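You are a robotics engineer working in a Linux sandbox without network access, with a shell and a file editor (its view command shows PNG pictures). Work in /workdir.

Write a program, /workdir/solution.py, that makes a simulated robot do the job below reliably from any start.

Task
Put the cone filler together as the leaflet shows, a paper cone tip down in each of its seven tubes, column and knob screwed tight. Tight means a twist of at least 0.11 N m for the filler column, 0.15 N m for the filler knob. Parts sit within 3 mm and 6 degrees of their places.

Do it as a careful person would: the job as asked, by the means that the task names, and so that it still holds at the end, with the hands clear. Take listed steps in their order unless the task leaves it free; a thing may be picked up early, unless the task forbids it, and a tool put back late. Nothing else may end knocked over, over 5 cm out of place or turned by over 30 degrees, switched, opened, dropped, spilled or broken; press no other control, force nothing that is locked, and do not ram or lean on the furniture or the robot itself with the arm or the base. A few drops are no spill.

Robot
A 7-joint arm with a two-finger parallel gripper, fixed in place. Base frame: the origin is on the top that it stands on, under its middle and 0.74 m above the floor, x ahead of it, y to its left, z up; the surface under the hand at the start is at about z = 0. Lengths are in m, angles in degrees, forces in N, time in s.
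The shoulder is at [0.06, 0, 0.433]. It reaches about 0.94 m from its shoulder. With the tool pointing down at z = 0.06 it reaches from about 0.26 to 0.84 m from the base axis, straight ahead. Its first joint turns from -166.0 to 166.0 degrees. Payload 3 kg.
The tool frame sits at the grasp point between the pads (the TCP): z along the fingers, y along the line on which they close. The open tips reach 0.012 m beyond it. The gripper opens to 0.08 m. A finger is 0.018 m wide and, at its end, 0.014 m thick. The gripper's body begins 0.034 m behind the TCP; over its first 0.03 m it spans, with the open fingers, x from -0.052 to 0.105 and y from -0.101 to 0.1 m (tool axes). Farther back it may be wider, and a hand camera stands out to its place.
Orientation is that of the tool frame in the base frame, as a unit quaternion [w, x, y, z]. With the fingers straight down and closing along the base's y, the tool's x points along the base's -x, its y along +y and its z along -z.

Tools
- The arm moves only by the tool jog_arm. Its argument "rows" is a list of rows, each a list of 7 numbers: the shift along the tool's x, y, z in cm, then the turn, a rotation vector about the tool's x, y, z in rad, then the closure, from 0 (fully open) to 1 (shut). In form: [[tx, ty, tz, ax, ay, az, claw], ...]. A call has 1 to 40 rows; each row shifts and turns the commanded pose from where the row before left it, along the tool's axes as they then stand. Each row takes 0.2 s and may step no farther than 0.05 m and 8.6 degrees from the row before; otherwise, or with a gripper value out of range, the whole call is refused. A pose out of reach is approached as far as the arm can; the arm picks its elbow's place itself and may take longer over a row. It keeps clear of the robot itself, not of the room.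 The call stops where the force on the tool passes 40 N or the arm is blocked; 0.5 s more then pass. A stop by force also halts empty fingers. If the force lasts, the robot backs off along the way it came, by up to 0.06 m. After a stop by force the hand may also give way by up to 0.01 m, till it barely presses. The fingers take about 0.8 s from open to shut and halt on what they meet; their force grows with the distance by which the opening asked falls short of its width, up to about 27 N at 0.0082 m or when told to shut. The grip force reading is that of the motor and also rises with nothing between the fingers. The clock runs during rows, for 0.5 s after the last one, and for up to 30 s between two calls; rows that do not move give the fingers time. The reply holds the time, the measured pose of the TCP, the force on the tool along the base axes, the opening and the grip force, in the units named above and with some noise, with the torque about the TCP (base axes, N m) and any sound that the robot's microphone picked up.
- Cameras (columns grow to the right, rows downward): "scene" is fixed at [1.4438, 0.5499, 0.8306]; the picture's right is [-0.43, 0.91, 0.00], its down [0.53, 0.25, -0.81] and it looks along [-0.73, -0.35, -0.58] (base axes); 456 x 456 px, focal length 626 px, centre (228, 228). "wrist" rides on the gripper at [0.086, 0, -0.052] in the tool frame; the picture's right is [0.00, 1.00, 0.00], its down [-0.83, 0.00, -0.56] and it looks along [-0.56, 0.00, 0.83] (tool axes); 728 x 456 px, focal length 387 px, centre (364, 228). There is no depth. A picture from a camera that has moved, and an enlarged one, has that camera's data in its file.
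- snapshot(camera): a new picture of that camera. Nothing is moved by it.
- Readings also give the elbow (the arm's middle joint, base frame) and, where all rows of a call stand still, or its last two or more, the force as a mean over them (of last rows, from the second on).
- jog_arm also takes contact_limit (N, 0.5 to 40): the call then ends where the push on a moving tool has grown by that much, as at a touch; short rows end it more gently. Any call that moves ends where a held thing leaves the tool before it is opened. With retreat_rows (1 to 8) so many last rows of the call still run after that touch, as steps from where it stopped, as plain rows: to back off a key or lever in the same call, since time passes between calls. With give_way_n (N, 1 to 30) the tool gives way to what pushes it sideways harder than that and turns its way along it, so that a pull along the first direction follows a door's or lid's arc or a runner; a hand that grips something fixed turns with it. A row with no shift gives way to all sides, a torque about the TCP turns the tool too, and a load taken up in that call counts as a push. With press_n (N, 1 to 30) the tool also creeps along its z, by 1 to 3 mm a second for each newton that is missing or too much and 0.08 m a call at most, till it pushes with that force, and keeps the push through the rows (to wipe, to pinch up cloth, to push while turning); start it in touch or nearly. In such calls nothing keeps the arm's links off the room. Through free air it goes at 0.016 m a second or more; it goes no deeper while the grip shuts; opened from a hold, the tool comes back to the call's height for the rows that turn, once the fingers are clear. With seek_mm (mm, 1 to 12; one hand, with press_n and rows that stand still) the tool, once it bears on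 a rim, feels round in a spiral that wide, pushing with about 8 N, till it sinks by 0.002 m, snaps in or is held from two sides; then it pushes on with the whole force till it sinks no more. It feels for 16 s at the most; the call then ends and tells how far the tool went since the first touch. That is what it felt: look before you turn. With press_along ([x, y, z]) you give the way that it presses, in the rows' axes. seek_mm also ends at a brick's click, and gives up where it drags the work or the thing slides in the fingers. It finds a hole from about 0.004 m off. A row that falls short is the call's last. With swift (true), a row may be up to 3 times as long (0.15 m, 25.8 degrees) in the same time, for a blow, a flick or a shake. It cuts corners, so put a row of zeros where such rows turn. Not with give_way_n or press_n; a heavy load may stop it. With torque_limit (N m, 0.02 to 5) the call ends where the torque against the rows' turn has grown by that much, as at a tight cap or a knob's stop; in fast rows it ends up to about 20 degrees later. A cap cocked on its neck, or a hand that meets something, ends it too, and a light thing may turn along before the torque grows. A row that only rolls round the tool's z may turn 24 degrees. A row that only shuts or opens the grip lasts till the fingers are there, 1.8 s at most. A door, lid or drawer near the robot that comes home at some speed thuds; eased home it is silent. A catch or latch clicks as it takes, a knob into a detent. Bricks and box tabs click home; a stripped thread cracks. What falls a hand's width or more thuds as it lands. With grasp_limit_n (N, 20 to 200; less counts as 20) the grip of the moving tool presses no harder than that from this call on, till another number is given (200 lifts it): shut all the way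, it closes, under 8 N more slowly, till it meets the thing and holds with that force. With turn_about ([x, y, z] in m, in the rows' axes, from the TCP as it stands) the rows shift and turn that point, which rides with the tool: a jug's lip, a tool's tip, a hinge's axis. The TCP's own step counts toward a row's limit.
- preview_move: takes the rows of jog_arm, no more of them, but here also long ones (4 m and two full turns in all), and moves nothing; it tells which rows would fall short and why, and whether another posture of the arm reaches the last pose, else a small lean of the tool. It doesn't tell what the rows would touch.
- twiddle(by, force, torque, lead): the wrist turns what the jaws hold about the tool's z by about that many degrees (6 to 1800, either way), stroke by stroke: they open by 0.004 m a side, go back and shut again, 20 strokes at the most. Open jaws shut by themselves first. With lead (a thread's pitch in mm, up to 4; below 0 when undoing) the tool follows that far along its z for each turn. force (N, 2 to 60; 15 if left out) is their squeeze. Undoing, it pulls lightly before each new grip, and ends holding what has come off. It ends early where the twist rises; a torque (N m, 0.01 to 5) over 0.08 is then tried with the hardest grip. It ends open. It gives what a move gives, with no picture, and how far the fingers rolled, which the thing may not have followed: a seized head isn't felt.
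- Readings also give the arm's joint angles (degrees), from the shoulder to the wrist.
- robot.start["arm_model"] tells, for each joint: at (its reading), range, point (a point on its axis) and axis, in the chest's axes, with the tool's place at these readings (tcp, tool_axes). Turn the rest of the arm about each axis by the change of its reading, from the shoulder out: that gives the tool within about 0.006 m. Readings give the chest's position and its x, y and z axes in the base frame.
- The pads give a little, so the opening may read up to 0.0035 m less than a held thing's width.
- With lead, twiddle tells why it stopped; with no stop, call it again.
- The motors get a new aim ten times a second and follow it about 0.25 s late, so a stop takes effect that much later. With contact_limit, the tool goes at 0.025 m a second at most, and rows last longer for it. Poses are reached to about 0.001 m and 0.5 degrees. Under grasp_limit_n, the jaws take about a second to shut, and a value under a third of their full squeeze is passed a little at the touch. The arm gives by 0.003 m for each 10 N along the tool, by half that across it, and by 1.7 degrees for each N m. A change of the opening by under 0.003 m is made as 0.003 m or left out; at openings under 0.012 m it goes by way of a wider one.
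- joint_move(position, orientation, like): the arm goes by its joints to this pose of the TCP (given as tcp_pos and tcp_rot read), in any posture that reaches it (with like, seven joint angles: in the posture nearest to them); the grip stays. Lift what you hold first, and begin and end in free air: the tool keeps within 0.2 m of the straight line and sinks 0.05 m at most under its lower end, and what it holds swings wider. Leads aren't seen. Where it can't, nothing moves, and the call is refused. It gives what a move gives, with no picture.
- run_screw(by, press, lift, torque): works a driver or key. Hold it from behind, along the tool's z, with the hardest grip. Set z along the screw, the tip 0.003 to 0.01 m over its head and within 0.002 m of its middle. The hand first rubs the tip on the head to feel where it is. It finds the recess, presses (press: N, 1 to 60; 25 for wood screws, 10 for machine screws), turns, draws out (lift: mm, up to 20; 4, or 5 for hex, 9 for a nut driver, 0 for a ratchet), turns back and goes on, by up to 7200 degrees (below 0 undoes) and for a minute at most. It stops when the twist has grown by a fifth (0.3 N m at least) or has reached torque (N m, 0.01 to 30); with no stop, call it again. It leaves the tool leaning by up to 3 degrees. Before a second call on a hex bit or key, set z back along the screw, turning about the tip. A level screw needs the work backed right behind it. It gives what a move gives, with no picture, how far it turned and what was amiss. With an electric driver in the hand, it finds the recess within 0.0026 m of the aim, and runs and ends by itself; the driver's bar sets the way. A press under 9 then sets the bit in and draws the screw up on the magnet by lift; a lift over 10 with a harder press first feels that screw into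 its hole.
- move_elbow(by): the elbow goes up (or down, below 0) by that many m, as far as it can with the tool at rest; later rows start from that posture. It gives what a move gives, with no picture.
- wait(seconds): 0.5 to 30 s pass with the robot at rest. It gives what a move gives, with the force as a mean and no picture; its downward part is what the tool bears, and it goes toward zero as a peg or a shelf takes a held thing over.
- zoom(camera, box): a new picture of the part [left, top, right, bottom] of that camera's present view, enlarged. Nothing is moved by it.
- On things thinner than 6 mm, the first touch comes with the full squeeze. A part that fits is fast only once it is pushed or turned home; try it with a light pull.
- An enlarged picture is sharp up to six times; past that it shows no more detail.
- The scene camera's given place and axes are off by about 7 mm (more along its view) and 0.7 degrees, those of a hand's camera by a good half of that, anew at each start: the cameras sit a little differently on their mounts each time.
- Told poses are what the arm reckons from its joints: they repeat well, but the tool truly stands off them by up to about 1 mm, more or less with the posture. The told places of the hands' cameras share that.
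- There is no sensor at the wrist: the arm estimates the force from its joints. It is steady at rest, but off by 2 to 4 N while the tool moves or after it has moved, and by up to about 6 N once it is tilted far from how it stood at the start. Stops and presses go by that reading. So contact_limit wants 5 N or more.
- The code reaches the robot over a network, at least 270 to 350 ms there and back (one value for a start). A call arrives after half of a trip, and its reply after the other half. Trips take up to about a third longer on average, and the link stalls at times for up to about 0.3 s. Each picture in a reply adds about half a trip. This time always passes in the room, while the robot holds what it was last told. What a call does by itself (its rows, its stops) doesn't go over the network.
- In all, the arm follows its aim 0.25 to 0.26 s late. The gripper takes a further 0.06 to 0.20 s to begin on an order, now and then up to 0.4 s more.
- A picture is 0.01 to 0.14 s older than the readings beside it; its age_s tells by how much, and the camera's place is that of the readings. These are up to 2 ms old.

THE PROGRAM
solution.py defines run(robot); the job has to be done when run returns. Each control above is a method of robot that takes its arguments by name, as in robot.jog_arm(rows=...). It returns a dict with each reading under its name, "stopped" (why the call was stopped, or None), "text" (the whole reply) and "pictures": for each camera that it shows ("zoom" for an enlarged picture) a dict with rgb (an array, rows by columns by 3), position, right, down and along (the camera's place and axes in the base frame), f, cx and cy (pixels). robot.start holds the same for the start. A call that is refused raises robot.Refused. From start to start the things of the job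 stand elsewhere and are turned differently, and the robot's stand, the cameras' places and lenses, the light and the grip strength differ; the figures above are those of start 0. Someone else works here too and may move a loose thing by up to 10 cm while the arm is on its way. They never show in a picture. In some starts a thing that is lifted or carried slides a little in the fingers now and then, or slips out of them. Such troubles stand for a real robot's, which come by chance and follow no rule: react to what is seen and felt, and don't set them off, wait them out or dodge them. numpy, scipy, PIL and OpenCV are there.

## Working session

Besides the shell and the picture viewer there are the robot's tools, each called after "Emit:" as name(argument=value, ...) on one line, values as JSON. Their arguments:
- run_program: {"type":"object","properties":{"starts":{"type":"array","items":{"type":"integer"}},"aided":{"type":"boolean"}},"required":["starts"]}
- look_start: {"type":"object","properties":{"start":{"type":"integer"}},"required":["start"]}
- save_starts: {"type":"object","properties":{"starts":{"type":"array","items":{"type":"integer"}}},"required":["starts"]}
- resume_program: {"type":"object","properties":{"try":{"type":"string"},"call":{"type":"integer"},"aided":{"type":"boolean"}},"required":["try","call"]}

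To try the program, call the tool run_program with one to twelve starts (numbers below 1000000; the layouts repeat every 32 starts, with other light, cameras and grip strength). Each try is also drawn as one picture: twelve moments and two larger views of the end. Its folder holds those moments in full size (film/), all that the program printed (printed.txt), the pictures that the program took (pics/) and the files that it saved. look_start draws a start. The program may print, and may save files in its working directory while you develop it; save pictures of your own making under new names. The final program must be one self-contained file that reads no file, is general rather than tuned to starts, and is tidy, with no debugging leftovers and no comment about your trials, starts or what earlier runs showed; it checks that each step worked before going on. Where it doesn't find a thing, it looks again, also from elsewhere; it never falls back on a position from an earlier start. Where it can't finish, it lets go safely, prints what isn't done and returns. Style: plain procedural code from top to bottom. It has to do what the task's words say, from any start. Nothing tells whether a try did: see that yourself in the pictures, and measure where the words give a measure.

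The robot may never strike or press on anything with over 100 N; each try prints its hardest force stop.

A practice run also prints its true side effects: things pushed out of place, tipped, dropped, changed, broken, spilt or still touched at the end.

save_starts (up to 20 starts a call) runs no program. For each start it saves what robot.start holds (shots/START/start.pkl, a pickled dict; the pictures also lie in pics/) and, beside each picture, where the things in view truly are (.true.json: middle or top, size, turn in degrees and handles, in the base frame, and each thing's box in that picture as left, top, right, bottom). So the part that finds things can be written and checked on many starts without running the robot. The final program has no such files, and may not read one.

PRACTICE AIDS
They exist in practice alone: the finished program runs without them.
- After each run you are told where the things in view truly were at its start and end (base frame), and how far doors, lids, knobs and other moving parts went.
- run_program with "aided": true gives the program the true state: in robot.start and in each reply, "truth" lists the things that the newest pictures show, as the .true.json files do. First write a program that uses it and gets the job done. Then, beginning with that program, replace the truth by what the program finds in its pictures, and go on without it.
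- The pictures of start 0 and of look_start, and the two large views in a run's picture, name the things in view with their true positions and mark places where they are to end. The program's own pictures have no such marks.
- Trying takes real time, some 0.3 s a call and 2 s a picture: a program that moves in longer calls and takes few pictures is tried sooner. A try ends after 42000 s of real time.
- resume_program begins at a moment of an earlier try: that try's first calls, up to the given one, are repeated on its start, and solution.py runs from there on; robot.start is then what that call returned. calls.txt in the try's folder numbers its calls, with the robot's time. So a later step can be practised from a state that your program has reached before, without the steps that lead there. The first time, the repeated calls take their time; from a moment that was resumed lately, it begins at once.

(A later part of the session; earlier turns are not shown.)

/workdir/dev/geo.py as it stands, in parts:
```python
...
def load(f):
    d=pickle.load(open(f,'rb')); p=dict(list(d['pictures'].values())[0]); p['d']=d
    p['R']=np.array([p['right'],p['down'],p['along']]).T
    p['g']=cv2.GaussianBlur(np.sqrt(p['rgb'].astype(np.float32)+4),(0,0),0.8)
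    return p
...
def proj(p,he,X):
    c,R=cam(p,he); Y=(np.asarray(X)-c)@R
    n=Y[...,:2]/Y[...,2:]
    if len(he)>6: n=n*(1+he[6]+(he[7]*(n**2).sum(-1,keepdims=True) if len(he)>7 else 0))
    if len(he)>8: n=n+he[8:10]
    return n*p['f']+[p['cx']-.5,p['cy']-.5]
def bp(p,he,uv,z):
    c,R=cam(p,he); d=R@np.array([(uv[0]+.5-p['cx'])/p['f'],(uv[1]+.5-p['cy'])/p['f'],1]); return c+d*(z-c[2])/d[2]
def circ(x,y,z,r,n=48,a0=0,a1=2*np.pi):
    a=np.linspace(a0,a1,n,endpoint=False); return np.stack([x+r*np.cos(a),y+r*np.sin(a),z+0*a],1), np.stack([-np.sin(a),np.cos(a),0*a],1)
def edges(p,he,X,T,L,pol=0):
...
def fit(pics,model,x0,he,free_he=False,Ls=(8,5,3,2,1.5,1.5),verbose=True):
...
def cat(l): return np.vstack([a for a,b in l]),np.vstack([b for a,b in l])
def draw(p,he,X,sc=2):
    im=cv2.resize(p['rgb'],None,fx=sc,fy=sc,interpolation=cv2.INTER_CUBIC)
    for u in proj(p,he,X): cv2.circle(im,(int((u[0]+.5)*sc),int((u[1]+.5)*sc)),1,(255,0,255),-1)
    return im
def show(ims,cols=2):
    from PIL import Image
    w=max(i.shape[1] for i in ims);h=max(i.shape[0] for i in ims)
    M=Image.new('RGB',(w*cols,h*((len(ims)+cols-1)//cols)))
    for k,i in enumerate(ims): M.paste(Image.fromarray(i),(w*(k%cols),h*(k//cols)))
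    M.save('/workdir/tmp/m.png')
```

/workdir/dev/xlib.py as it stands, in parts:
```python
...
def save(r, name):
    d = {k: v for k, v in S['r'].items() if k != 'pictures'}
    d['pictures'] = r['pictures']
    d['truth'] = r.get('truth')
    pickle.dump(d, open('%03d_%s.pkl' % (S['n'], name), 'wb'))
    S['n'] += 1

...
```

```bash
cd /workdir/dev; cat > g7.py <<'E'
from geo import *
he=np.array([-.35e-3,-1.76e-3,-4e-3,*np.radians([-.47,.55,-.02])])
L=lambda run,n:[load(f) for f in sorted(glob.glob(f'/workdir/runs/{run}_start3/*{n}.pkl'))]
def scan(p,cs,zs,rs):
    gx=cv2.Sobel(p['g'],cv2.CV_32F,1,0)/8; gy=cv2.Sobel(p['g'],cv2.CV_32F,0,1)/8
    out=np.zeros((len(zs),len(rs))); a=np.linspace(0,2*np.pi,48,endpoint=False); d=np.stack([np.cos(a),np.sin(a),0*a],1); T=np.stack([-np.sin(a),np.cos(a),0*a],1)
    for c in cs:
      for i,z in enumerate(zs):
        X=np.array([c[0],c[1],z])+rs[:,None,None]*d; u=proj(p,he,X); t=proj(p,he,X+T*1e-4)-u; t/=np.linalg.norm(t,axis=-1,keepdims=True); u=u.astype(np.float32)
        g=cv2.remap(gx,u[...,0],u[...,1],1)*t[...,1:]-cv2.remap(gy,u[...,0],u[...,1],1)*t[...,:1]
        out[i]+=np.sqrt(np.linalg.norm(g,axis=-1)).mean(1)
    return out/len(cs)
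def peaks(S,zs,rs,n=8):
    m=(S==ndimage.maximum_filter(S,5)); I=np.argwhere(m); I=I[np.argsort(-S[m])][:n]
    print('   (z,r,s)',[(round(float(zs[i])*1e3,1),round(float(rs[j])*1e3,1),round(float(S[i,j]),2)) for i,j in I])
def ring(x,r):
    return cat([circ(x[0]+.043*np.cos(a),x[1]+.043*np.sin(a),x[2],r,32) for a in x[3]+np.arange(7)*2*np.pi/7])
def cen(x): return [(x[0]+.043*np.cos(a),x[1]+.043*np.sin(a)) for a in x[3]+np.arange(7)*2*np.pi/7]
def analyse(name,pics,xs,zr,rr,hr):
    print(name); zs=np.arange(*zr,.0002); rs=np.arange(*rr,.0001); S=0;H=0; rh=np.arange(*hr,.0001)
    for p,x in zip(pics,xs):
        S=S+scan(p,[x[:2]],zs+x[2],rs); H=H+scan(p,cen(x),zs+x[2],rh)
    peaks(S/len(pics),zs,rs,10); peaks(H/len(pics),zs,rh,4)
if __name__=='__main__':
    P=L('006','base'); P=[P[k] for k in (0,1,2,3,10,11,12)]
    xs=[fit([p],lambda v,i:ring(v,.0115),[.4522,-.0255,.021,.749],he,Ls=(3,2,1.5,1.5))[0] for p in P]
    analyse('base',P,xs,(-.025,.02),(.002,.078),(.007,.013))
    P=L('005','dish'); xs=[]
    for p,uv in zip(P,[(293/.85,77/.85),(352,98),(1063-728,86)]):
        x=fit([p],lambda v,i:circ(v[0],v[1],v[2],.0645,100),[.654,.05,.024],he,Ls=(25,15,8,4,2))[0]
        q=bp(p,he,uv,0.008)-x; a=np.arctan2(q[1],q[0]); print(np.hypot(q[0],q[1]),np.degrees(a)%(360/7))
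        y=fit([p],lambda v,i:ring(v,v[4]),[x[0],x[1],.009,a,.0095],he,Ls=(5,3,2,1.5))[0]; xs.append(y)
    analyse('dish',P,xs,(-.012,.024),(.002,.068),(.004,.013))
    p=L('006','disc')[0]; q=bp(p,he,(1065-728,1014-912),0.003)-[.237,.087,0]; a=np.arctan2(q[1],q[0]); print(np.degrees(a)%(360/7))
    y=fit([p],lambda v,i:ring(v,v[4]),[.237,.087,.004,a,.011],he,Ls=(10,8,5,3,2,1.5))[0]
    analyse('disc',[p],[y],(-.008,.024),(.002,.068),(.007,.014))
    show([draw(p,he,ring(y,y[4])[0],1),draw(P[1],he,ring(xs[1],xs[1][4])[0],1)])
E
python3 g7.py
```

```text
med res 0.297 n 223 x [453.08 -26.01  20.67 748.69] he [-0.35 -1.76 -4.  ] [-0.47  0.55 -0.02] []
med res 0.231 n 222 x [452.2  -24.9   21.06 748.95] he [-0.35 -1.76 -4.  ] [-0.47  0.55 -0.02] []
med res 0.301 n 222 x [451.24 -25.7   20.82 751.58] he [-0.35 -1.76 -4.  ] [-0.47  0.55 -0.02] []
med res 0.343 n 223 x [452.03 -26.75  20.6  748.84] he [-0.35 -1.76 -4.  ] [-0.47  0.55 -0.02] []
med res 0.363 n 223 x [452.71 -26.15  20.74 748.11] he [-0.35 -1.76 -4.  ] [-0.47  0.55 -0.02] []
med res 0.286 n 223 x [452.17 -25.37  20.49 748.23] he [-0.35 -1.76 -4.  ] [-0.47  0.55 -0.02] []
med res 0.335 n 223 x [451.54 -25.93  20.66 749.74] he [-0.35 -1.76 -4.  ] [-0.47  0.55 -0.02] []
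base
   (z,r,s) [(11.8, 3.1, 1.42), (-1.2, 74.8, 1.15), (10.4, 3.9, 1.1), (-0.2, 3.9, 1.06), (-2.0, 2.6, 0.9), (2.0, 2.3, 0.79), (4.4, 2.5, 0.69), (5.2, 2.0, 0.69), (7.0, 2.0, 0.68), (-0.0, 5.7, 0.61)]
   (z,r,s) [(-1.8, 10.2, 1.38), (-0.0, 11.6, 1.14), (-8.0, 7.1, 0.6), (-22.0, 11.6, 0.31)]
med res 0.557 n 62 x [666.88  50.77   8.93] he [-0.35 -1.76 -4.  ] [-0.47  0.55 -0.02] []
0.04853087341282066 29.514399730402033
med res 0.621 n 76 x [  667.54    50.8      8.4  -3087.12     9.38] he [-0.35 -1.76 -4.  ] [-0.47  0.55 -0.02] []
med res 0.592 n 63 x [663.28  56.64   9.21] he [-0.35 -1.76 -4.  ] [-0.47  0.55 -0.02] []
0.0469636112268328 32.629863224568794
med res 0.511 n 79 x [  664.35    57.98     7.69 -2120.16    10.13] he [-0.35 -1.76 -4.  ] [-0.47  0.55 -0.02] []
med res 0.639 n 67 x [662.15  45.32   8.65] he [-0.35 -1.76 -4.  ] [-0.47  0.55 -0.02] []
0.04787317008378804 27.990671817023895
med res 0.438 n 70 x [ 661.27   46.53   10.84 2268.51    9.5 ] he [-0.35 -1.76 -4.  ] [-0.47  0.55 -0.02] []
dish
   (z,r,s) [(9.0, 4.3, 1.16), (5.4, 2.0, 0.97), (-1.0, 64.9, 0.82), (2.8, 61.8, 0.8), (12.2, 2.0, 0.76), (2.8, 66.7, 0.73), (-9.8, 61.2, 0.73), (0.4, 10.3, 0.69), (-11.4, 62.3, 0.69), (-5.6, 6.3, 0.68)]
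   (z,r,s) [(-8.0, 8.0, 0.67), (-10.0, 6.1, 0.62), (-5.8, 5.4, 0.58), (-4.6, 4.4, 0.56)]
5.645101961903581
med res 0.609 n 192 x [ 2.3425e+02  8.7050e+01 -5.0000e-02  9.1270e+01  9.2800e+00] he [-0.35 -1.76 -4.  ] [-0.47  0.55 -0.02] []
disc
   (z,r,s) [(19.8, 7.4, 1.59), (2.8, 62.0, 1.41), (1.2, 63.1, 1.4), (19.8, 15.1, 1.13), (-4.2, 61.2, 0.8), (14.0, 11.5, 0.76), (11.4, 2.0, 0.75), (3.4, 4.4, 0.74), (-7.0, 60.0, 0.74), (12.4, 2.7, 0.71)]
   (z,r,s) [(-0.0, 9.3, 1.4), (2.2, 10.3, 1.34), (4.4, 11.6, 0.99), (1.8, 8.0, 0.94)]
```

View /workdir/tmp/m.png

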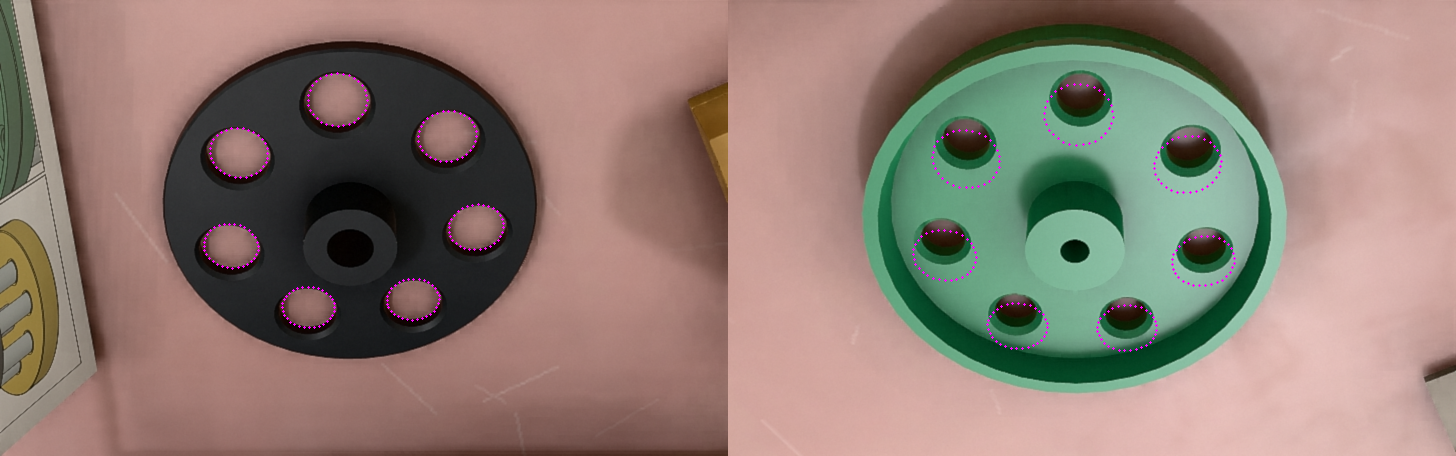

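```bash
cd /workdir/dev; cat > g8.py <<'E'
from g7 import *
he[:3]+=np.array([0,-.56,-.83])*1.3e-3
def tri(pics,uvs):
    s=least_squares(lambda X:np.concatenate([proj(p,he,X)-uv for p,uv in zip(pics,uvs)]),[.5,0,0.05]); print(np.round(s.x,4),np.round(s.fun,1)); return s.x
k=1/.85
P=L('005','dish'); c=tri(P,[(306*k,208*k),(346,250),(1101-728,236)])
xs=[fit([p],lambda v,i:cat([circ(v[0],v[1],c[2],v[2]),circ(v[0],v[1],c[2],v[3])]),[c[0],c[1],.0044,.015],he,Ls=(5,3,2,1.5))[0] for p in P]
ys=[]
for p,x,uv in zip(P,xs,[(293/.85,77/.85),(352,98),(1063-728,86)]):
    q=bp(p,he,uv,0.01)[:2]-x[:2]; print(np.hypot(*q),np.degrees(np.arctan2(q[1],q[0]))%(360/7)); ys.append([x[0],x[1],0,np.arctan2(q[1],q[0])])
analyse('dish',P,ys,(-.003,.03),(.002,.068),(.004,.013))
def body(name,P,c,r,zr,rr,n=10):
    print(name); zs=np.arange(*zr,.0002); rs=np.arange(*rr,.0001); S=0
    for p in P:
        x=fit([p],lambda v,i:circ(v[0],v[1],c[2],v[2]),[c[0],c[1],r],he,Ls=(5,3,2,1.5))[0]; S=S+scan(p,[x[:2]],zs,rs)
    peaks(S/len(P),zs,rs,n)
P=L('005','col'); c=tri(P,[((1514-1236)*k,(765-387)*k),(277*k,(1132-774)*k),((934-618)*k,(1130-774)*k)])
body('col',P,c,.003,(0,.145),(.002,.016),14)
for p in P[1:2]:
  for nm,v in [('shoulder bottom near',1012),('oct top near',895),('oct bottom near',850),('boss near',829)]:
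    print(nm,[ (r,round(float(least_squares(lambda z:proj(p,he,[c[0]-r*np.cos(np.radians(60)),c[1]-r*np.sin(np.radians(60)),z[0]])[1]-(v-774)*k,[.05]).x[0]),4)) for r in (.007,.012,.013)])
  print('plate',[bp(p,he,(u*k,(v-774)*k),.008).round(4) for u,v in [(146,857),(414,857)]])
P=L('005','knob')[:2]; c=tri(P,[((894-618)*k,266*k),((1494-1236)*k,234*k)])
body('knob',P,c,.0135,(-.003,.03),(.005,.02))
P=L('005','cones'); c=tri(P,[(380*k,(521-387)*k),((1039-618)*k,(498-387)*k),(1004-728,604-456)])
body('cone',P,c,.0058,(.1,.125),(.003,.008),4)
print('cone hole',tri(P,[(366*k,(435-387)*k),((1014-618)*k,(417-387)*k),(1021-728,503-456)]))
p=P[2]; print('rack',[bp(p,he,(u-728,v-456),.03).round(4) for u,v in [(857,604),(1328,599),(1213,745)]])
P=L('006','tubes'); show([p['rgb'] for p in P])
E
python3 g8.py | sed 's/ he \[.*//'
```

```text
[0.6608 0.052  0.0245] [-0.3 -0.3  0.7 -0.2  0.8  0.4]
med res 0.1 n 96 x [661.3   52.22   4.32  15.06]
med res 0.157 n 96 x [661.08  52.28   4.28  15.11]
med res 0.082 n 96 x [660.79  51.85   4.33  15.03]
0.04508612784937043 31.64938661383985
0.0440914883654767 32.161338085294176
0.04406682557459273 31.66108006689535
dish
   (z,r,s) [(24.6, 4.3, 1.99), (18.4, 59.9, 1.35), (18.2, 64.5, 1.09), (24.4, 15.1, 1.06), (21.0, 2.1, 1.05), (28.0, 2.0, 0.91), (14.6, 63.1, 0.82), (13.6, 63.9, 0.81), (8.4, 57.6, 0.81), (8.8, 15.1, 0.79)]
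   (z,r,s) [(6.4, 7.1, 1.23), (8.6, 9.1, 1.1), (3.8, 6.1, 0.83), (1.8, 4.7, 0.66)]
[ 0.4951 -0.2016  0.1389] [ 1.3  0.4  0.2 -0.3  1.1 -0.2]
col
med res 0.138 n 36 x [ 494.78 -201.85    2.96]
med res 0.085 n 48 x [ 495.44 -201.14    3.09]
med res 0.085 n 48 x [ 494.81 -201.28    2.99]
   (z,r,s) [(138.8, 3.0, 1.1), (103.0, 5.8, 1.04), (103.4, 3.9, 0.97), (48.8, 11.5, 0.96), (137.4, 4.0, 0.93), (101.6, 7.0, 0.91), (100.4, 3.8, 0.79), (21.6, 11.7, 0.78), (22.8, 12.2, 0.78), (99.6, 3.3, 0.77), (98.8, 2.8, 0.77), (98.2, 2.3, 0.76), (101.0, 2.3, 0.75), (131.6, 4.2, 0.74)]
shoulder bottom near [(0.007, 0.1029), (0.012, 0.1094), (0.013, 0.1108)]
oct top near [(0.007, 0.0444), (0.012, 0.0528), (0.013, 0.0545)]
oct bottom near [(0.007, 0.0155), (0.012, 0.0249), (0.013, 0.0267)]
boss near [(0.007, 0.0003), (0.012, 0.0102), (0.013, 0.0122)]
plate [array([ 0.5337, -0.2251,  0.008 ]), array([ 0.456 , -0.1787,  0.008 ])]
[ 0.7066 -0.2114  0.0244] [ 0.9  1.3  0.9 -1.3]
knob
med res 0.44 n 35 x [ 706.91 -211.71   13.71]
med res 0.189 n 37 x [ 707.18 -210.89   13.74]
   (z,r,s) [(22.4, 15.6, 1.03), (24.6, 13.8, 0.91), (-1.6, 11.0, 0.6), (-2.2, 10.7, 0.6), (10.2, 15.6, 0.56), (26.6, 12.5, 0.47), (18.0, 18.6, 0.44), (5.2, 15.0, 0.44), (6.0, 15.5, 0.41), (17.2, 19.2, 0.4)]
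[ 0.6835 -0.1058  0.0791] [-46.7 -43.  -21.9  63.7   0.5 -15.7]
cone
med res 0.149 n 5 x [ 684.35 -105.26    5.58]
med res 0.496 n 11 x [ 685.08 -105.4     6.99]
med res 0.224 n 30 x [ 684.45 -105.65    6.25]
   (z,r,s) [(104.2, 3.0, 0.46), (105.6, 3.0, 0.46), (120.0, 4.5, 0.43), (114.4, 7.9, 0.42)]
[ 0.6839 -0.1064 -0.0124] [-41.7 -36.5 -19.   51.9   1.5 -12. ]
cone hole [ 0.68387267 -0.10635415 -0.01239811]
rack [array([ 0.642, -0.169,  0.03 ]), array([ 0.8106, -0.0673,  0.03  ]), array([ 0.8154, -0.156 ,  0.03  ])]
```

View /workdir/tmp/m.png

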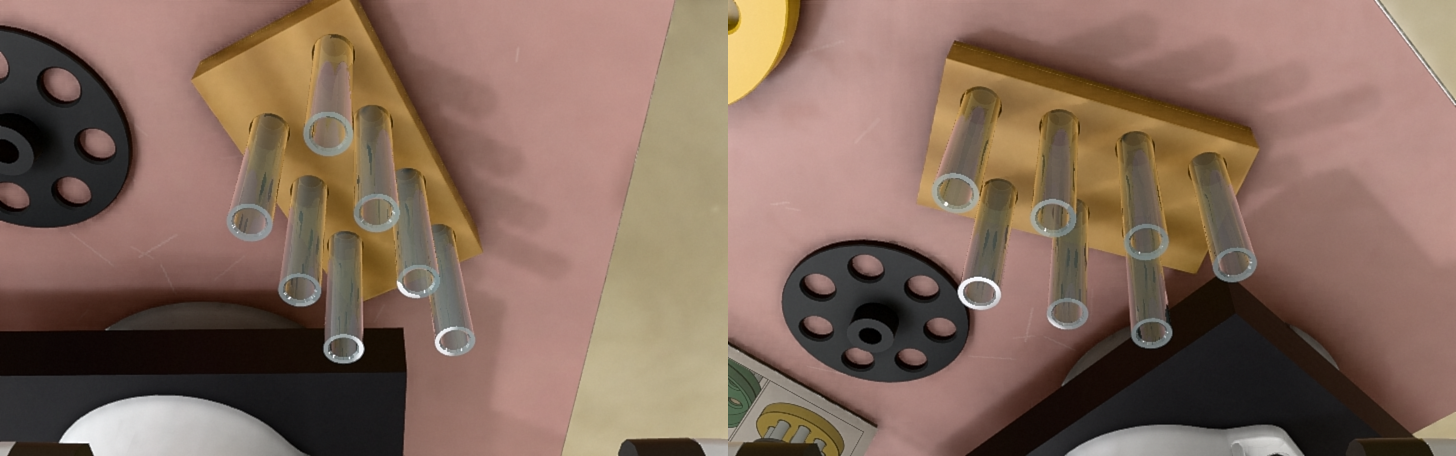

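```bash
cd /workdir/dev; cat > g9.py <<'E'
src=open('g8.py').read()
exec(src.split("k=1/.85")[0]); exec("def body"+src.split("def body")[1].split("P=L('005','col')")[0]); k=1/.85
P=L('006','tubes'); c=tri(P,[(327,133),(956-728,190)]); body('tube',P,c,.0095,(.1,.12),(.004,.012),4)
print('tube hole near edge');tri(P,[(332,49),(981-728,101)])
print('rack corner top');tri(P,[(192,78),(918-728,203)]); tri(P,[(481,251),(1259-728,150)])
print([bp(P[1],he,(u-728,v),.02).round(4) for u,v in [(947,58),(918,203),(1259,150),(1196,273)]])
print('plate corner top/bottom'); tri(P,[(407,373),(1236-728,313)]); tri(P,[(403,328),(1231-728,277)])
O=L('006','over'); print('plate other'); tri(O[:2],[(215,808-456),(1322-728,754-456)])
print('leaflet foot'); print(bp(O[0],he,(250,757-456),0),bp(O[1],he,(1000-728,697-456),0),bp(O[1],he,(1276-728,698-456),0))
O0=load('/workdir/runs/004_start3/000_over.pkl'); print('leaflet mid'); tri([O0,O[1]],[(597,232),(1092-728,788-456)])
P=L('005','cones'); c=tri(P[:2],[(380*k,(521-387)*k),((1039-618)*k,(498-387)*k)])
c=tri(P,[(380*k,(521-387)*k),((1039-618)*k,(498-387)*k),(1241-728,707-456)])
body('cone',P,c,.0058,(.1,.125),(.003,.008),4)
print('cone hole',tri(P,[(366*k,(435-387)*k),((1014-618)*k,(417-387)*k),(1212-728,594-456)]))
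tri([P[1],P[2]],[((1125-618)*k,(511-387)*k),(1328-728,599-456)])
p=P[2]; 
for uv in [(1004,604),(1128,657),(1241,707),(881,699),(1002,744),(1112,786),(1213,825)]:
    print(np.round(bp(p,he,(uv[0]-728,uv[1]-456),0.115),4))
E
python3 g9.py | sed 's/ he \[.*//'
```

```text
[ 0.2901 -0.0909  0.1074] [ 0.4 -1.1  0.4  1.1]
tube
med res 0.128 n 47 x [289.22 -90.98   9.86]
med res 0.456 n 42 x [289.37 -90.85   8.83]
   (z,r,s) [(107.8, 9.9, 0.89), (110.0, 8.8, 0.88), (107.0, 6.8, 0.77), (105.6, 7.4, 0.77)]
tube hole near edge
[ 0.291  -0.0902  0.0181] [-0.1  0.3 -0.1 -0.3]
rack corner top
[ 0.2772 -0.0193  0.0227] [-0.3  1.  -0.4 -1.1]
[ 0.1676 -0.1764  0.022 ] [-0.3  1.  -0.3 -0.9]
[array([ 0.3183, -0.0968,  0.02  ]), array([ 0.276 , -0.0171,  0.02  ]), array([ 0.1659, -0.1758,  0.02  ]), array([ 0.1244, -0.0966,  0.02  ])]
plate corner top/bottom
[ 0.148  -0.1284  0.1006] [ 0.1 -0.3  0.1  0.3]
[ 0.1425 -0.1278  0.0641] [-1.2  4.  -1.2 -3.8]
plate other
[0.1612 0.1978 0.1204] [-1.7  2.6 -1.7 -2.4]
leaflet foot
[0.16154671 0.18003273 0.        ] [0.58243672 0.18267307 0.        ] [0.16592774 0.18429967 0.        ]
leaflet mid
[0.4518 0.2513 0.1244] [-0.2 -4.5 -4.9  0.3]
[ 0.6877 -0.0983  0.062 ] [-28.4 -54.  -29.1  58.9]
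[ 0.7257 -0.0978  0.0567] [ -32.5   28.5 -114.7   93.3 -121.6 -112.6]
cone
med res 0.628 n 14 x [ 726.55 -105.47   11.53]
med res 0.557 n 17 x [724.86 -97.14   5.75]
med res 0.418 n 25 x [726.73 -96.79   5.32]
   (z,r,s) [(100.8, 5.7, 0.71), (101.8, 6.3, 0.63), (104.8, 7.8, 0.46), (113.0, 3.0, 0.45)]
[ 0.7258 -0.1009 -0.0424] [ -34.9   24.5  -94.    74.2 -103.2  -93. ]
cone hole [ 0.72584987 -0.10089676 -0.04242217]
[ 0.7282 -0.059   0.0425] [-179.   124.2 -148.7 -100.7]
[ 0.6797 -0.0919  0.115 ]
[ 0.7209 -0.0892  0.115 ]
[ 0.7626 -0.0871  0.115 ]
[ 0.6616 -0.1425  0.115 ]
[ 0.7032 -0.1396  0.115 ]
[ 0.7446 -0.1372  0.115 ]
[ 0.7861 -0.135   0.115 ]
```

```bash
mkdir -p /workdir/src; cd /workdir/src; cat > 10_head.py <<'E'
"""Puts the cone filler together: column, guide disc, tubes, cones, dish, knob."""
import cv2
import numpy as np
from scipy import ndimage
from scipy.optimize import least_squares
from scipy.spatial.transform import Rotation

UP = np.array([0.0, 0.0, 1.0])
LEVEL = np.eye(3)


class Trouble(Exception):
    """A step did not work out."""


def unit(v):
    return v / np.maximum(np.linalg.norm(v, axis=-1, keepdims=True), 1e-12)


def turn(vector):
    return Rotation.from_rotvec(vector).as_matrix()


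def spin(degrees):
    return turn(UP * np.radians(degrees))


def flat(v):
    return np.asarray(v) * [1, 1, 0]


def gap(a, b):
    """Distance as seen from above."""
    return np.linalg.norm(flat(np.asarray(a) - b), axis=-1)


def bearing(v):
    return np.degrees(np.arctan2(v[1], v[0]))


def wrap(degrees, period=360.0):
    return (degrees + period / 2) % period - period / 2

E
cat > 20_shapes.py <<'E'

# ---------------------------------------------------------------- the parts' shapes
# Every part is round. Its origin is the middle of its foot and its z is its axis. An outline is
# a table of edge points: place and tangent in a frame whose x faces the camera, and the offset
# of the hole that the point belongs to.

RING, PITCH = 0.043, 360 / 7
HOLES = np.array([spin(PITCH * k) @ [RING, 0, 0] for k in range(7)])
BASE_TOP = 0.022


def circle(z, radius, count, arc=(0, 360), offset=(0, 0, 0)):
    a = np.radians(arc[0] + (np.arange(count) + 0.5) / count * (arc[1] - arc[0]))
    c, s, o = np.cos(a), np.sin(a), np.zeros(count)
    return np.c_[radius * c, radius * s, o + z, -s, c, o, np.tile(offset, (count, 1))]


def holes(z, radius, count, arc=(0, 360)):
    return np.vstack([circle(z, radius, count, arc, hole) for hole in HOLES])


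def flanks(low, high, low_radius, high_radius, count):
    z, r, o = np.linspace(low, high, count), np.linspace(low_radius, high_radius, count), np.zeros(count)
    slope = (high_radius - low_radius) / (high - low)
    return np.vstack([np.c_[o, side * r, z, o, o + side * slope, o + 1, o, o, o] for side in (-1, 1)])


OUTLINE = {
    'base': np.vstack([circle(0.0208, 0.075, 40), holes(BASE_TOP, 0.0116, 12), holes(0.0202, 0.0101, 12)]),
    'disc': np.vstack([circle(0.004, 0.062, 24, (90, 270)), circle(0.0, 0.062, 16, (-80, 80)),
                       holes(0.0027, 0.0103, 6, (-75, 75)), holes(0.0, 0.0103, 6, (105, 255)),
                       circle(0.022, 0.0074, 12)]),
    'dish': np.vstack([circle(0.02, 0.0645, 24), circle(0.02, 0.06, 24), circle(0.026, 0.0043, 16),
                       circle(0.026, 0.015, 16), holes(0.010, 0.0091, 8), holes(0.008, 0.0071, 8)]),
    'knob': np.vstack([circle(0.023, 0.0157, 30, (70, 290)), circle(0.025, 0.0137, 20),
                       circle(0.0, 0.011, 6, (-40, 40))]),
    'column': np.vstack([circle(0.119, 0.003, 12), circle(0.1178, 0.004, 8, (90, 270)),
                         flanks(0.09, 0.115, 0.004, 0.004, 8), flanks(0.035, 0.08, 0.007, 0.007, 10),
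                         circle(0.0835, 0.0058, 8, (-90, 90)), circle(0.029, 0.0115, 10, (-100, 100))]),
    'tube': np.vstack([circle(0.105, 0.0095, 24), circle(0.105, 0.007, 24), flanks(0.06, 0.1, 0.0095, 0.0095, 6)]),
    'cone': np.vstack([circle(0.109, 0.0058, 28), flanks(0.07, 0.105, 0.0047, 0.0059, 6)]),
}

E
cat > 30_vision.py <<'E'

# ---------------------------------------------------------------- pictures

def make_view(picture, eye, axes):
    """A picture with its camera and a field that holds the direction of its edges."""
    smooth = cv2.GaussianBlur(np.sqrt(picture['rgb'].astype(np.float32) + 4), (0, 0), 0.9)
    gx, gy = cv2.Sobel(smooth, cv2.CV_32F, 1, 0) / 8, cv2.Sobel(smooth, cv2.CV_32F, 0, 1) / 8
    xx, yy, xy = (gx * gx).sum(2), (gy * gy).sum(2), (gx * gy).sum(2)
    grain = float(np.sqrt(np.percentile(xx + yy, 40)))
    field = np.dstack([xx - yy, 2 * xy]) / (xx + yy + (0.08 + 2.5 * grain) ** 2)[..., None]
    return {'rgb': picture['rgb'], 'smooth': smooth, 'field': field.astype(np.float32), 'grain': grain,
            'eye': eye, 'axes': axes, 'f': picture['f'], 'centre': np.array([picture['cx'], picture['cy']]) - 0.5}


def told_axes(picture):
    return Rotation.from_matrix(np.array([picture['right'], picture['down'], picture['along']]).T).as_matrix()


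def project(view, points):
    local = (points - view['eye']) @ view['axes']
    return local[..., :2] / np.maximum(local[..., 2:], 1e-3) * view['f'] + view['centre']


def inside(view, pixels, border=2):
    height, width = view['rgb'].shape[:2]
    return ((pixels > border) & (pixels < [width - 1 - border, height - 1 - border])).all(-1)


def sample(image, pixels):
    pixels = np.clip(pixels, -10, 10000).astype(np.float32)
    return cv2.remap(image, pixels[..., 0], pixels[..., 1], cv2.INTER_LINEAR, borderMode=cv2.BORDER_REPLICATE)


def trace(view, outline, places, frame):
    """Pixels and edge normals of an outline, for the part standing at each of these places."""
    axis = frame[:, 2]
    front = view['eye'] - places
    front = unit(front - np.outer(front @ axis, axis))
    facing = np.stack([front, np.cross(axis, front), np.broadcast_to(axis, front.shape)], 1)
    points = places[:, None] + outline[:, :3] @ facing + outline[:, 6:] @ frame.T
    pixels = project(view, points)
    tangents = unit(project(view, points + outline[:, 3:6] @ facing * 1e-4) - pixels)
    return pixels, tangents[..., ::-1] * [1, -1]


def match(views, outline, places, frame=LEVEL):
    """How well the pictures' edges agree with the outline at each place: about 0 (not) to 1."""
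    places = np.atleast_2d(places)
    total, weight = np.zeros(len(places)), np.zeros(len(places))
    for view in views:
        for first in range(0, len(places), 4000):
            batch = slice(first, first + 4000)
            pixels, n = trace(view, outline, places[batch], frame)
            field, seen = sample(view['field'], pixels), inside(view, pixels)
            agree = field[..., 0] * (n[..., 0] ** 2 - n[..., 1] ** 2) + field[..., 1] * 2 * n[..., 0] * n[..., 1]
            total[batch] += (agree * seen).mean(1)
            weight[batch] += seen.mean(1)
    return total / np.maximum(weight, 0.6 * len(views))


def grid(middle, reach, step):
    ticks = np.arange(-round(reach / step), round(reach / step) + 1) * step
    x, y = np.meshgrid(ticks, ticks, indexing='ij')
    return np.stack([x, y, 0 * x], -1) + middle


def search(views, outline, places, frame=LEVEL):
    """The best of these places, with the best turn of a ring of holes: score, place, frame."""
    places = places.reshape(-1, 3)
    best = (-1.0, places[0], frame)
    for angle in np.arange(0, PITCH, PITCH / 17) if outline[:, 6:].any() else [0]:
        scores = match(views, outline, places, frame @ spin(angle))
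        if scores.max() > best[0]:
            best = (scores.max(), places[scores.argmax()], frame @ spin(angle))
    return best


def nearest_edges(view, pixels, normals, reach):
    """For each pixel, the strongest edge nearby along its normal, and whether there is one."""
    steps = np.arange(-reach - 1, reach + 1.01, 0.5)
    profile = sample(view['smooth'], pixels[:, None] + normals[:, None] * steps[:, None])
    slope, steps = np.linalg.norm(profile[:, 2:] - profile[:, :-2], axis=2), steps[1:-1]
    slope = ndimage.gaussian_filter1d(slope, 1.0, axis=1, mode='nearest')
    middle = slope[:, 1:-1]
    peak = (middle >= slope[:, :-2]) & (middle > slope[:, 2:]) & (middle > 0.05 + 1.5 * view['grain'])
    merit = np.where(peak, np.sqrt(middle) * np.exp(-(steps[1:-1] / reach) ** 2), 0)
    rows, k = np.arange(len(pixels)), merit.argmax(1) + 1
    a, b, c = slope[rows, k - 1], slope[rows, k], slope[rows, k + 1]
    shift = steps[k] + np.clip(0.25 * (a - c) / np.minimum(a - 2 * b + c, -1e-6), -0.25, 0.25)
    return pixels + normals * shift[:, None], (merit.max(1) > 0) & inside(view, pixels)


def fit_edges(scene, guess, spread, reaches=(4, 2.5, 1.5, 1.5)):
    """Adjusts numbers until the outlines that scene(numbers) lists lie on the pictures' edges.

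    scene gives (view, outline, place, frame) entries; spread is how far off each guess may be.
    Returns the numbers and the share of the outlines' points that found their edge.
    """
    guess, spread = np.array(guess, float), np.array(spread, float)

    def traces(scaled):
        return [(view, *(part[0] for part in trace(view, outline, place[None], frame)))
                for view, outline, place, frame in scene(guess + scaled * spread)]

    def misses(scaled):
        return np.concatenate([((pixels - edge) * normals).sum(1)[found] for (_, pixels, _), (normals, edge, found)
                               in zip(traces(scaled), targets)] + [scaled * 0.5])

    scaled = np.zeros(len(guess))
    for reach in reaches:
        targets = [(normals, *nearest_edges(view, pixels, normals, reach)) for view, pixels, normals in traces(scaled)]
        scaled = least_squares(misses, scaled, loss='cauchy', f_scale=reach / 3, max_nfev=12).x
    shown = sum(inside(view, pixels).sum() for view, pixels, _ in traces(scaled))
    return guess + scaled * spread, (abs(misses(scaled)[:-len(guess)]) < 1.0).sum() / max(shown, 1)


def refine(views, outline, place, frame=LEVEL, height_spread=1e-5):
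    """An upright part's place and turn, from a near guess: share of edges found, place, frame."""
    numbers, share = fit_edges(lambda v: [(view, outline, v[:3], frame @ spin(v[3])) for view in views],
                               [*place, 0], [0.003, 0.003, height_spread, 3])
    return share, numbers[:3], frame @ spin(numbers[3])

E
cat > ../dev/lib.py <<'E'
import glob, pickle, json, time, sys
from PIL import Image
for f in sorted(glob.glob('/workdir/src/[0-9]*.py')): exec(compile(open(f).read(), f, 'exec'))
def overlay(view, items, sc=1):
    im = cv2.resize(view['rgb'], None, fx=sc, fy=sc, interpolation=cv2.INTER_CUBIC)
    for o, p, F in items:
        for u in trace(view, o, np.array(p)[None], F)[0][0]:
            if abs(u).max() < 5000: cv2.circle(im, (int((u[0] + .5) * sc), int((u[1] + .5) * sc)), 1, (0, 255, 255), -1)
    return im
def show(ims, cols=2, sc=1, name='m'):
    if sc != 1: ims = [cv2.resize(i, None, fx=sc, fy=sc, interpolation=cv2.INTER_AREA) for i in ims]
    w = max(i.shape[1] for i in ims); h = max(i.shape[0] for i in ims)
    M = Image.new('RGB', (w * cols, h * ((len(ims) + cols - 1) // cols)))
    for k, i in enumerate(ims): M.paste(Image.fromarray(i), (w * (k % cols), h * (k // cols)))
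    M.save(f'/workdir/tmp/{name}.png')
def truth(i, name):
    return [t for t in json.load(open(f'/workdir/shots/{i % 32}/pics/000_scene.true.json'))['things'] if t['name'] == name]
E
cat > ../dev/t1.py <<'E'
from lib import *
for i in range(16):
    p=pickle.load(open(f'../shots/{i}/start.pkl','rb'))['pictures']['scene']; v=make_view(p,p['position'],told_axes(p)); t0=time.time()
    G=grid([0.06,0,0],0.75,0.003); px=project(v,G+UP*.022); c=sample(v['rgb'],px).astype(np.float32)+4
    y=((c[...,2]<0.68*c[...,1])&(c[...,1]>0.68*c[...,0])&(c[...,1]<1.05*c[...,0])&inside(v,px)).astype(np.float32)
    k=(gap(grid([0,0,0],.07,.003),0)<.07).astype(np.float32); fr=cv2.filter2D(y,-1,k/k.sum())
    P=G[fr>0.5]; rim=match([v],OUTLINE['base'][:40],P); P=P[np.argsort(-rim)[:300]]
    sc,pl,F=search([v],OUTLINE['base'],P); t=truth(i,'filler base')[0]['centre']
    Q=P[gap(P,pl)>.03]
    print(i,(fr>.5).sum(),round(sc,2),np.round(pl[:2]-t[:2],3),'second',round(search([v],OUTLINE['base'],Q)[0],2) if len(Q) else None,round(v['grain'],3),round(time.time()-t0,1))
E
cd ../dev; python3 t1.py
```

```text
0 2046 0.86 [0.025 0.021] second 0.26 0.08 0.2
1 2509 0.92 [0.008 0.001] second 0.26 0.087 0.2
2 3070 0.94 [ 0.    -0.004] second 0.26 0.057 0.2
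3 3045 0.94 [-0.001  0.001] second 0.26 0.054 0.2
4 2577 0.92 [ 0.007 -0.006] second 0.25 0.087 0.2
5 2029 0.93 [-0.009  0.003] second 0.25 0.055 0.2
6 9366 0.92 [ 0.007 -0.021] second 0.26 0.07 0.2
7 2803 0.91 [-0.016 -0.013] second 0.27 0.075 0.2
8 3254 0.9 [-0.009  0.018] second 0.23 0.053 0.2
9 3906 0.93 [ 0.001 -0.004] second 0.23 0.065 0.2
10 3546 0.88 [-0.001 -0.005] second 0.27 0.11 0.2
11 4746 0.92 [-0.004  0.004] second 0.25 0.067 0.2
12 2874 0.94 [-0.002  0.015] second 0.27 0.071 0.2
13 2519 0.88 [ 0.009 -0.002] second 0.24 0.096 0.2
14 2575 0.93 [0.001 0.003] second 0.28 0.083 0.2
15 2711 0.86 [0.01  0.021] second 0.21 0.08 0.2
```

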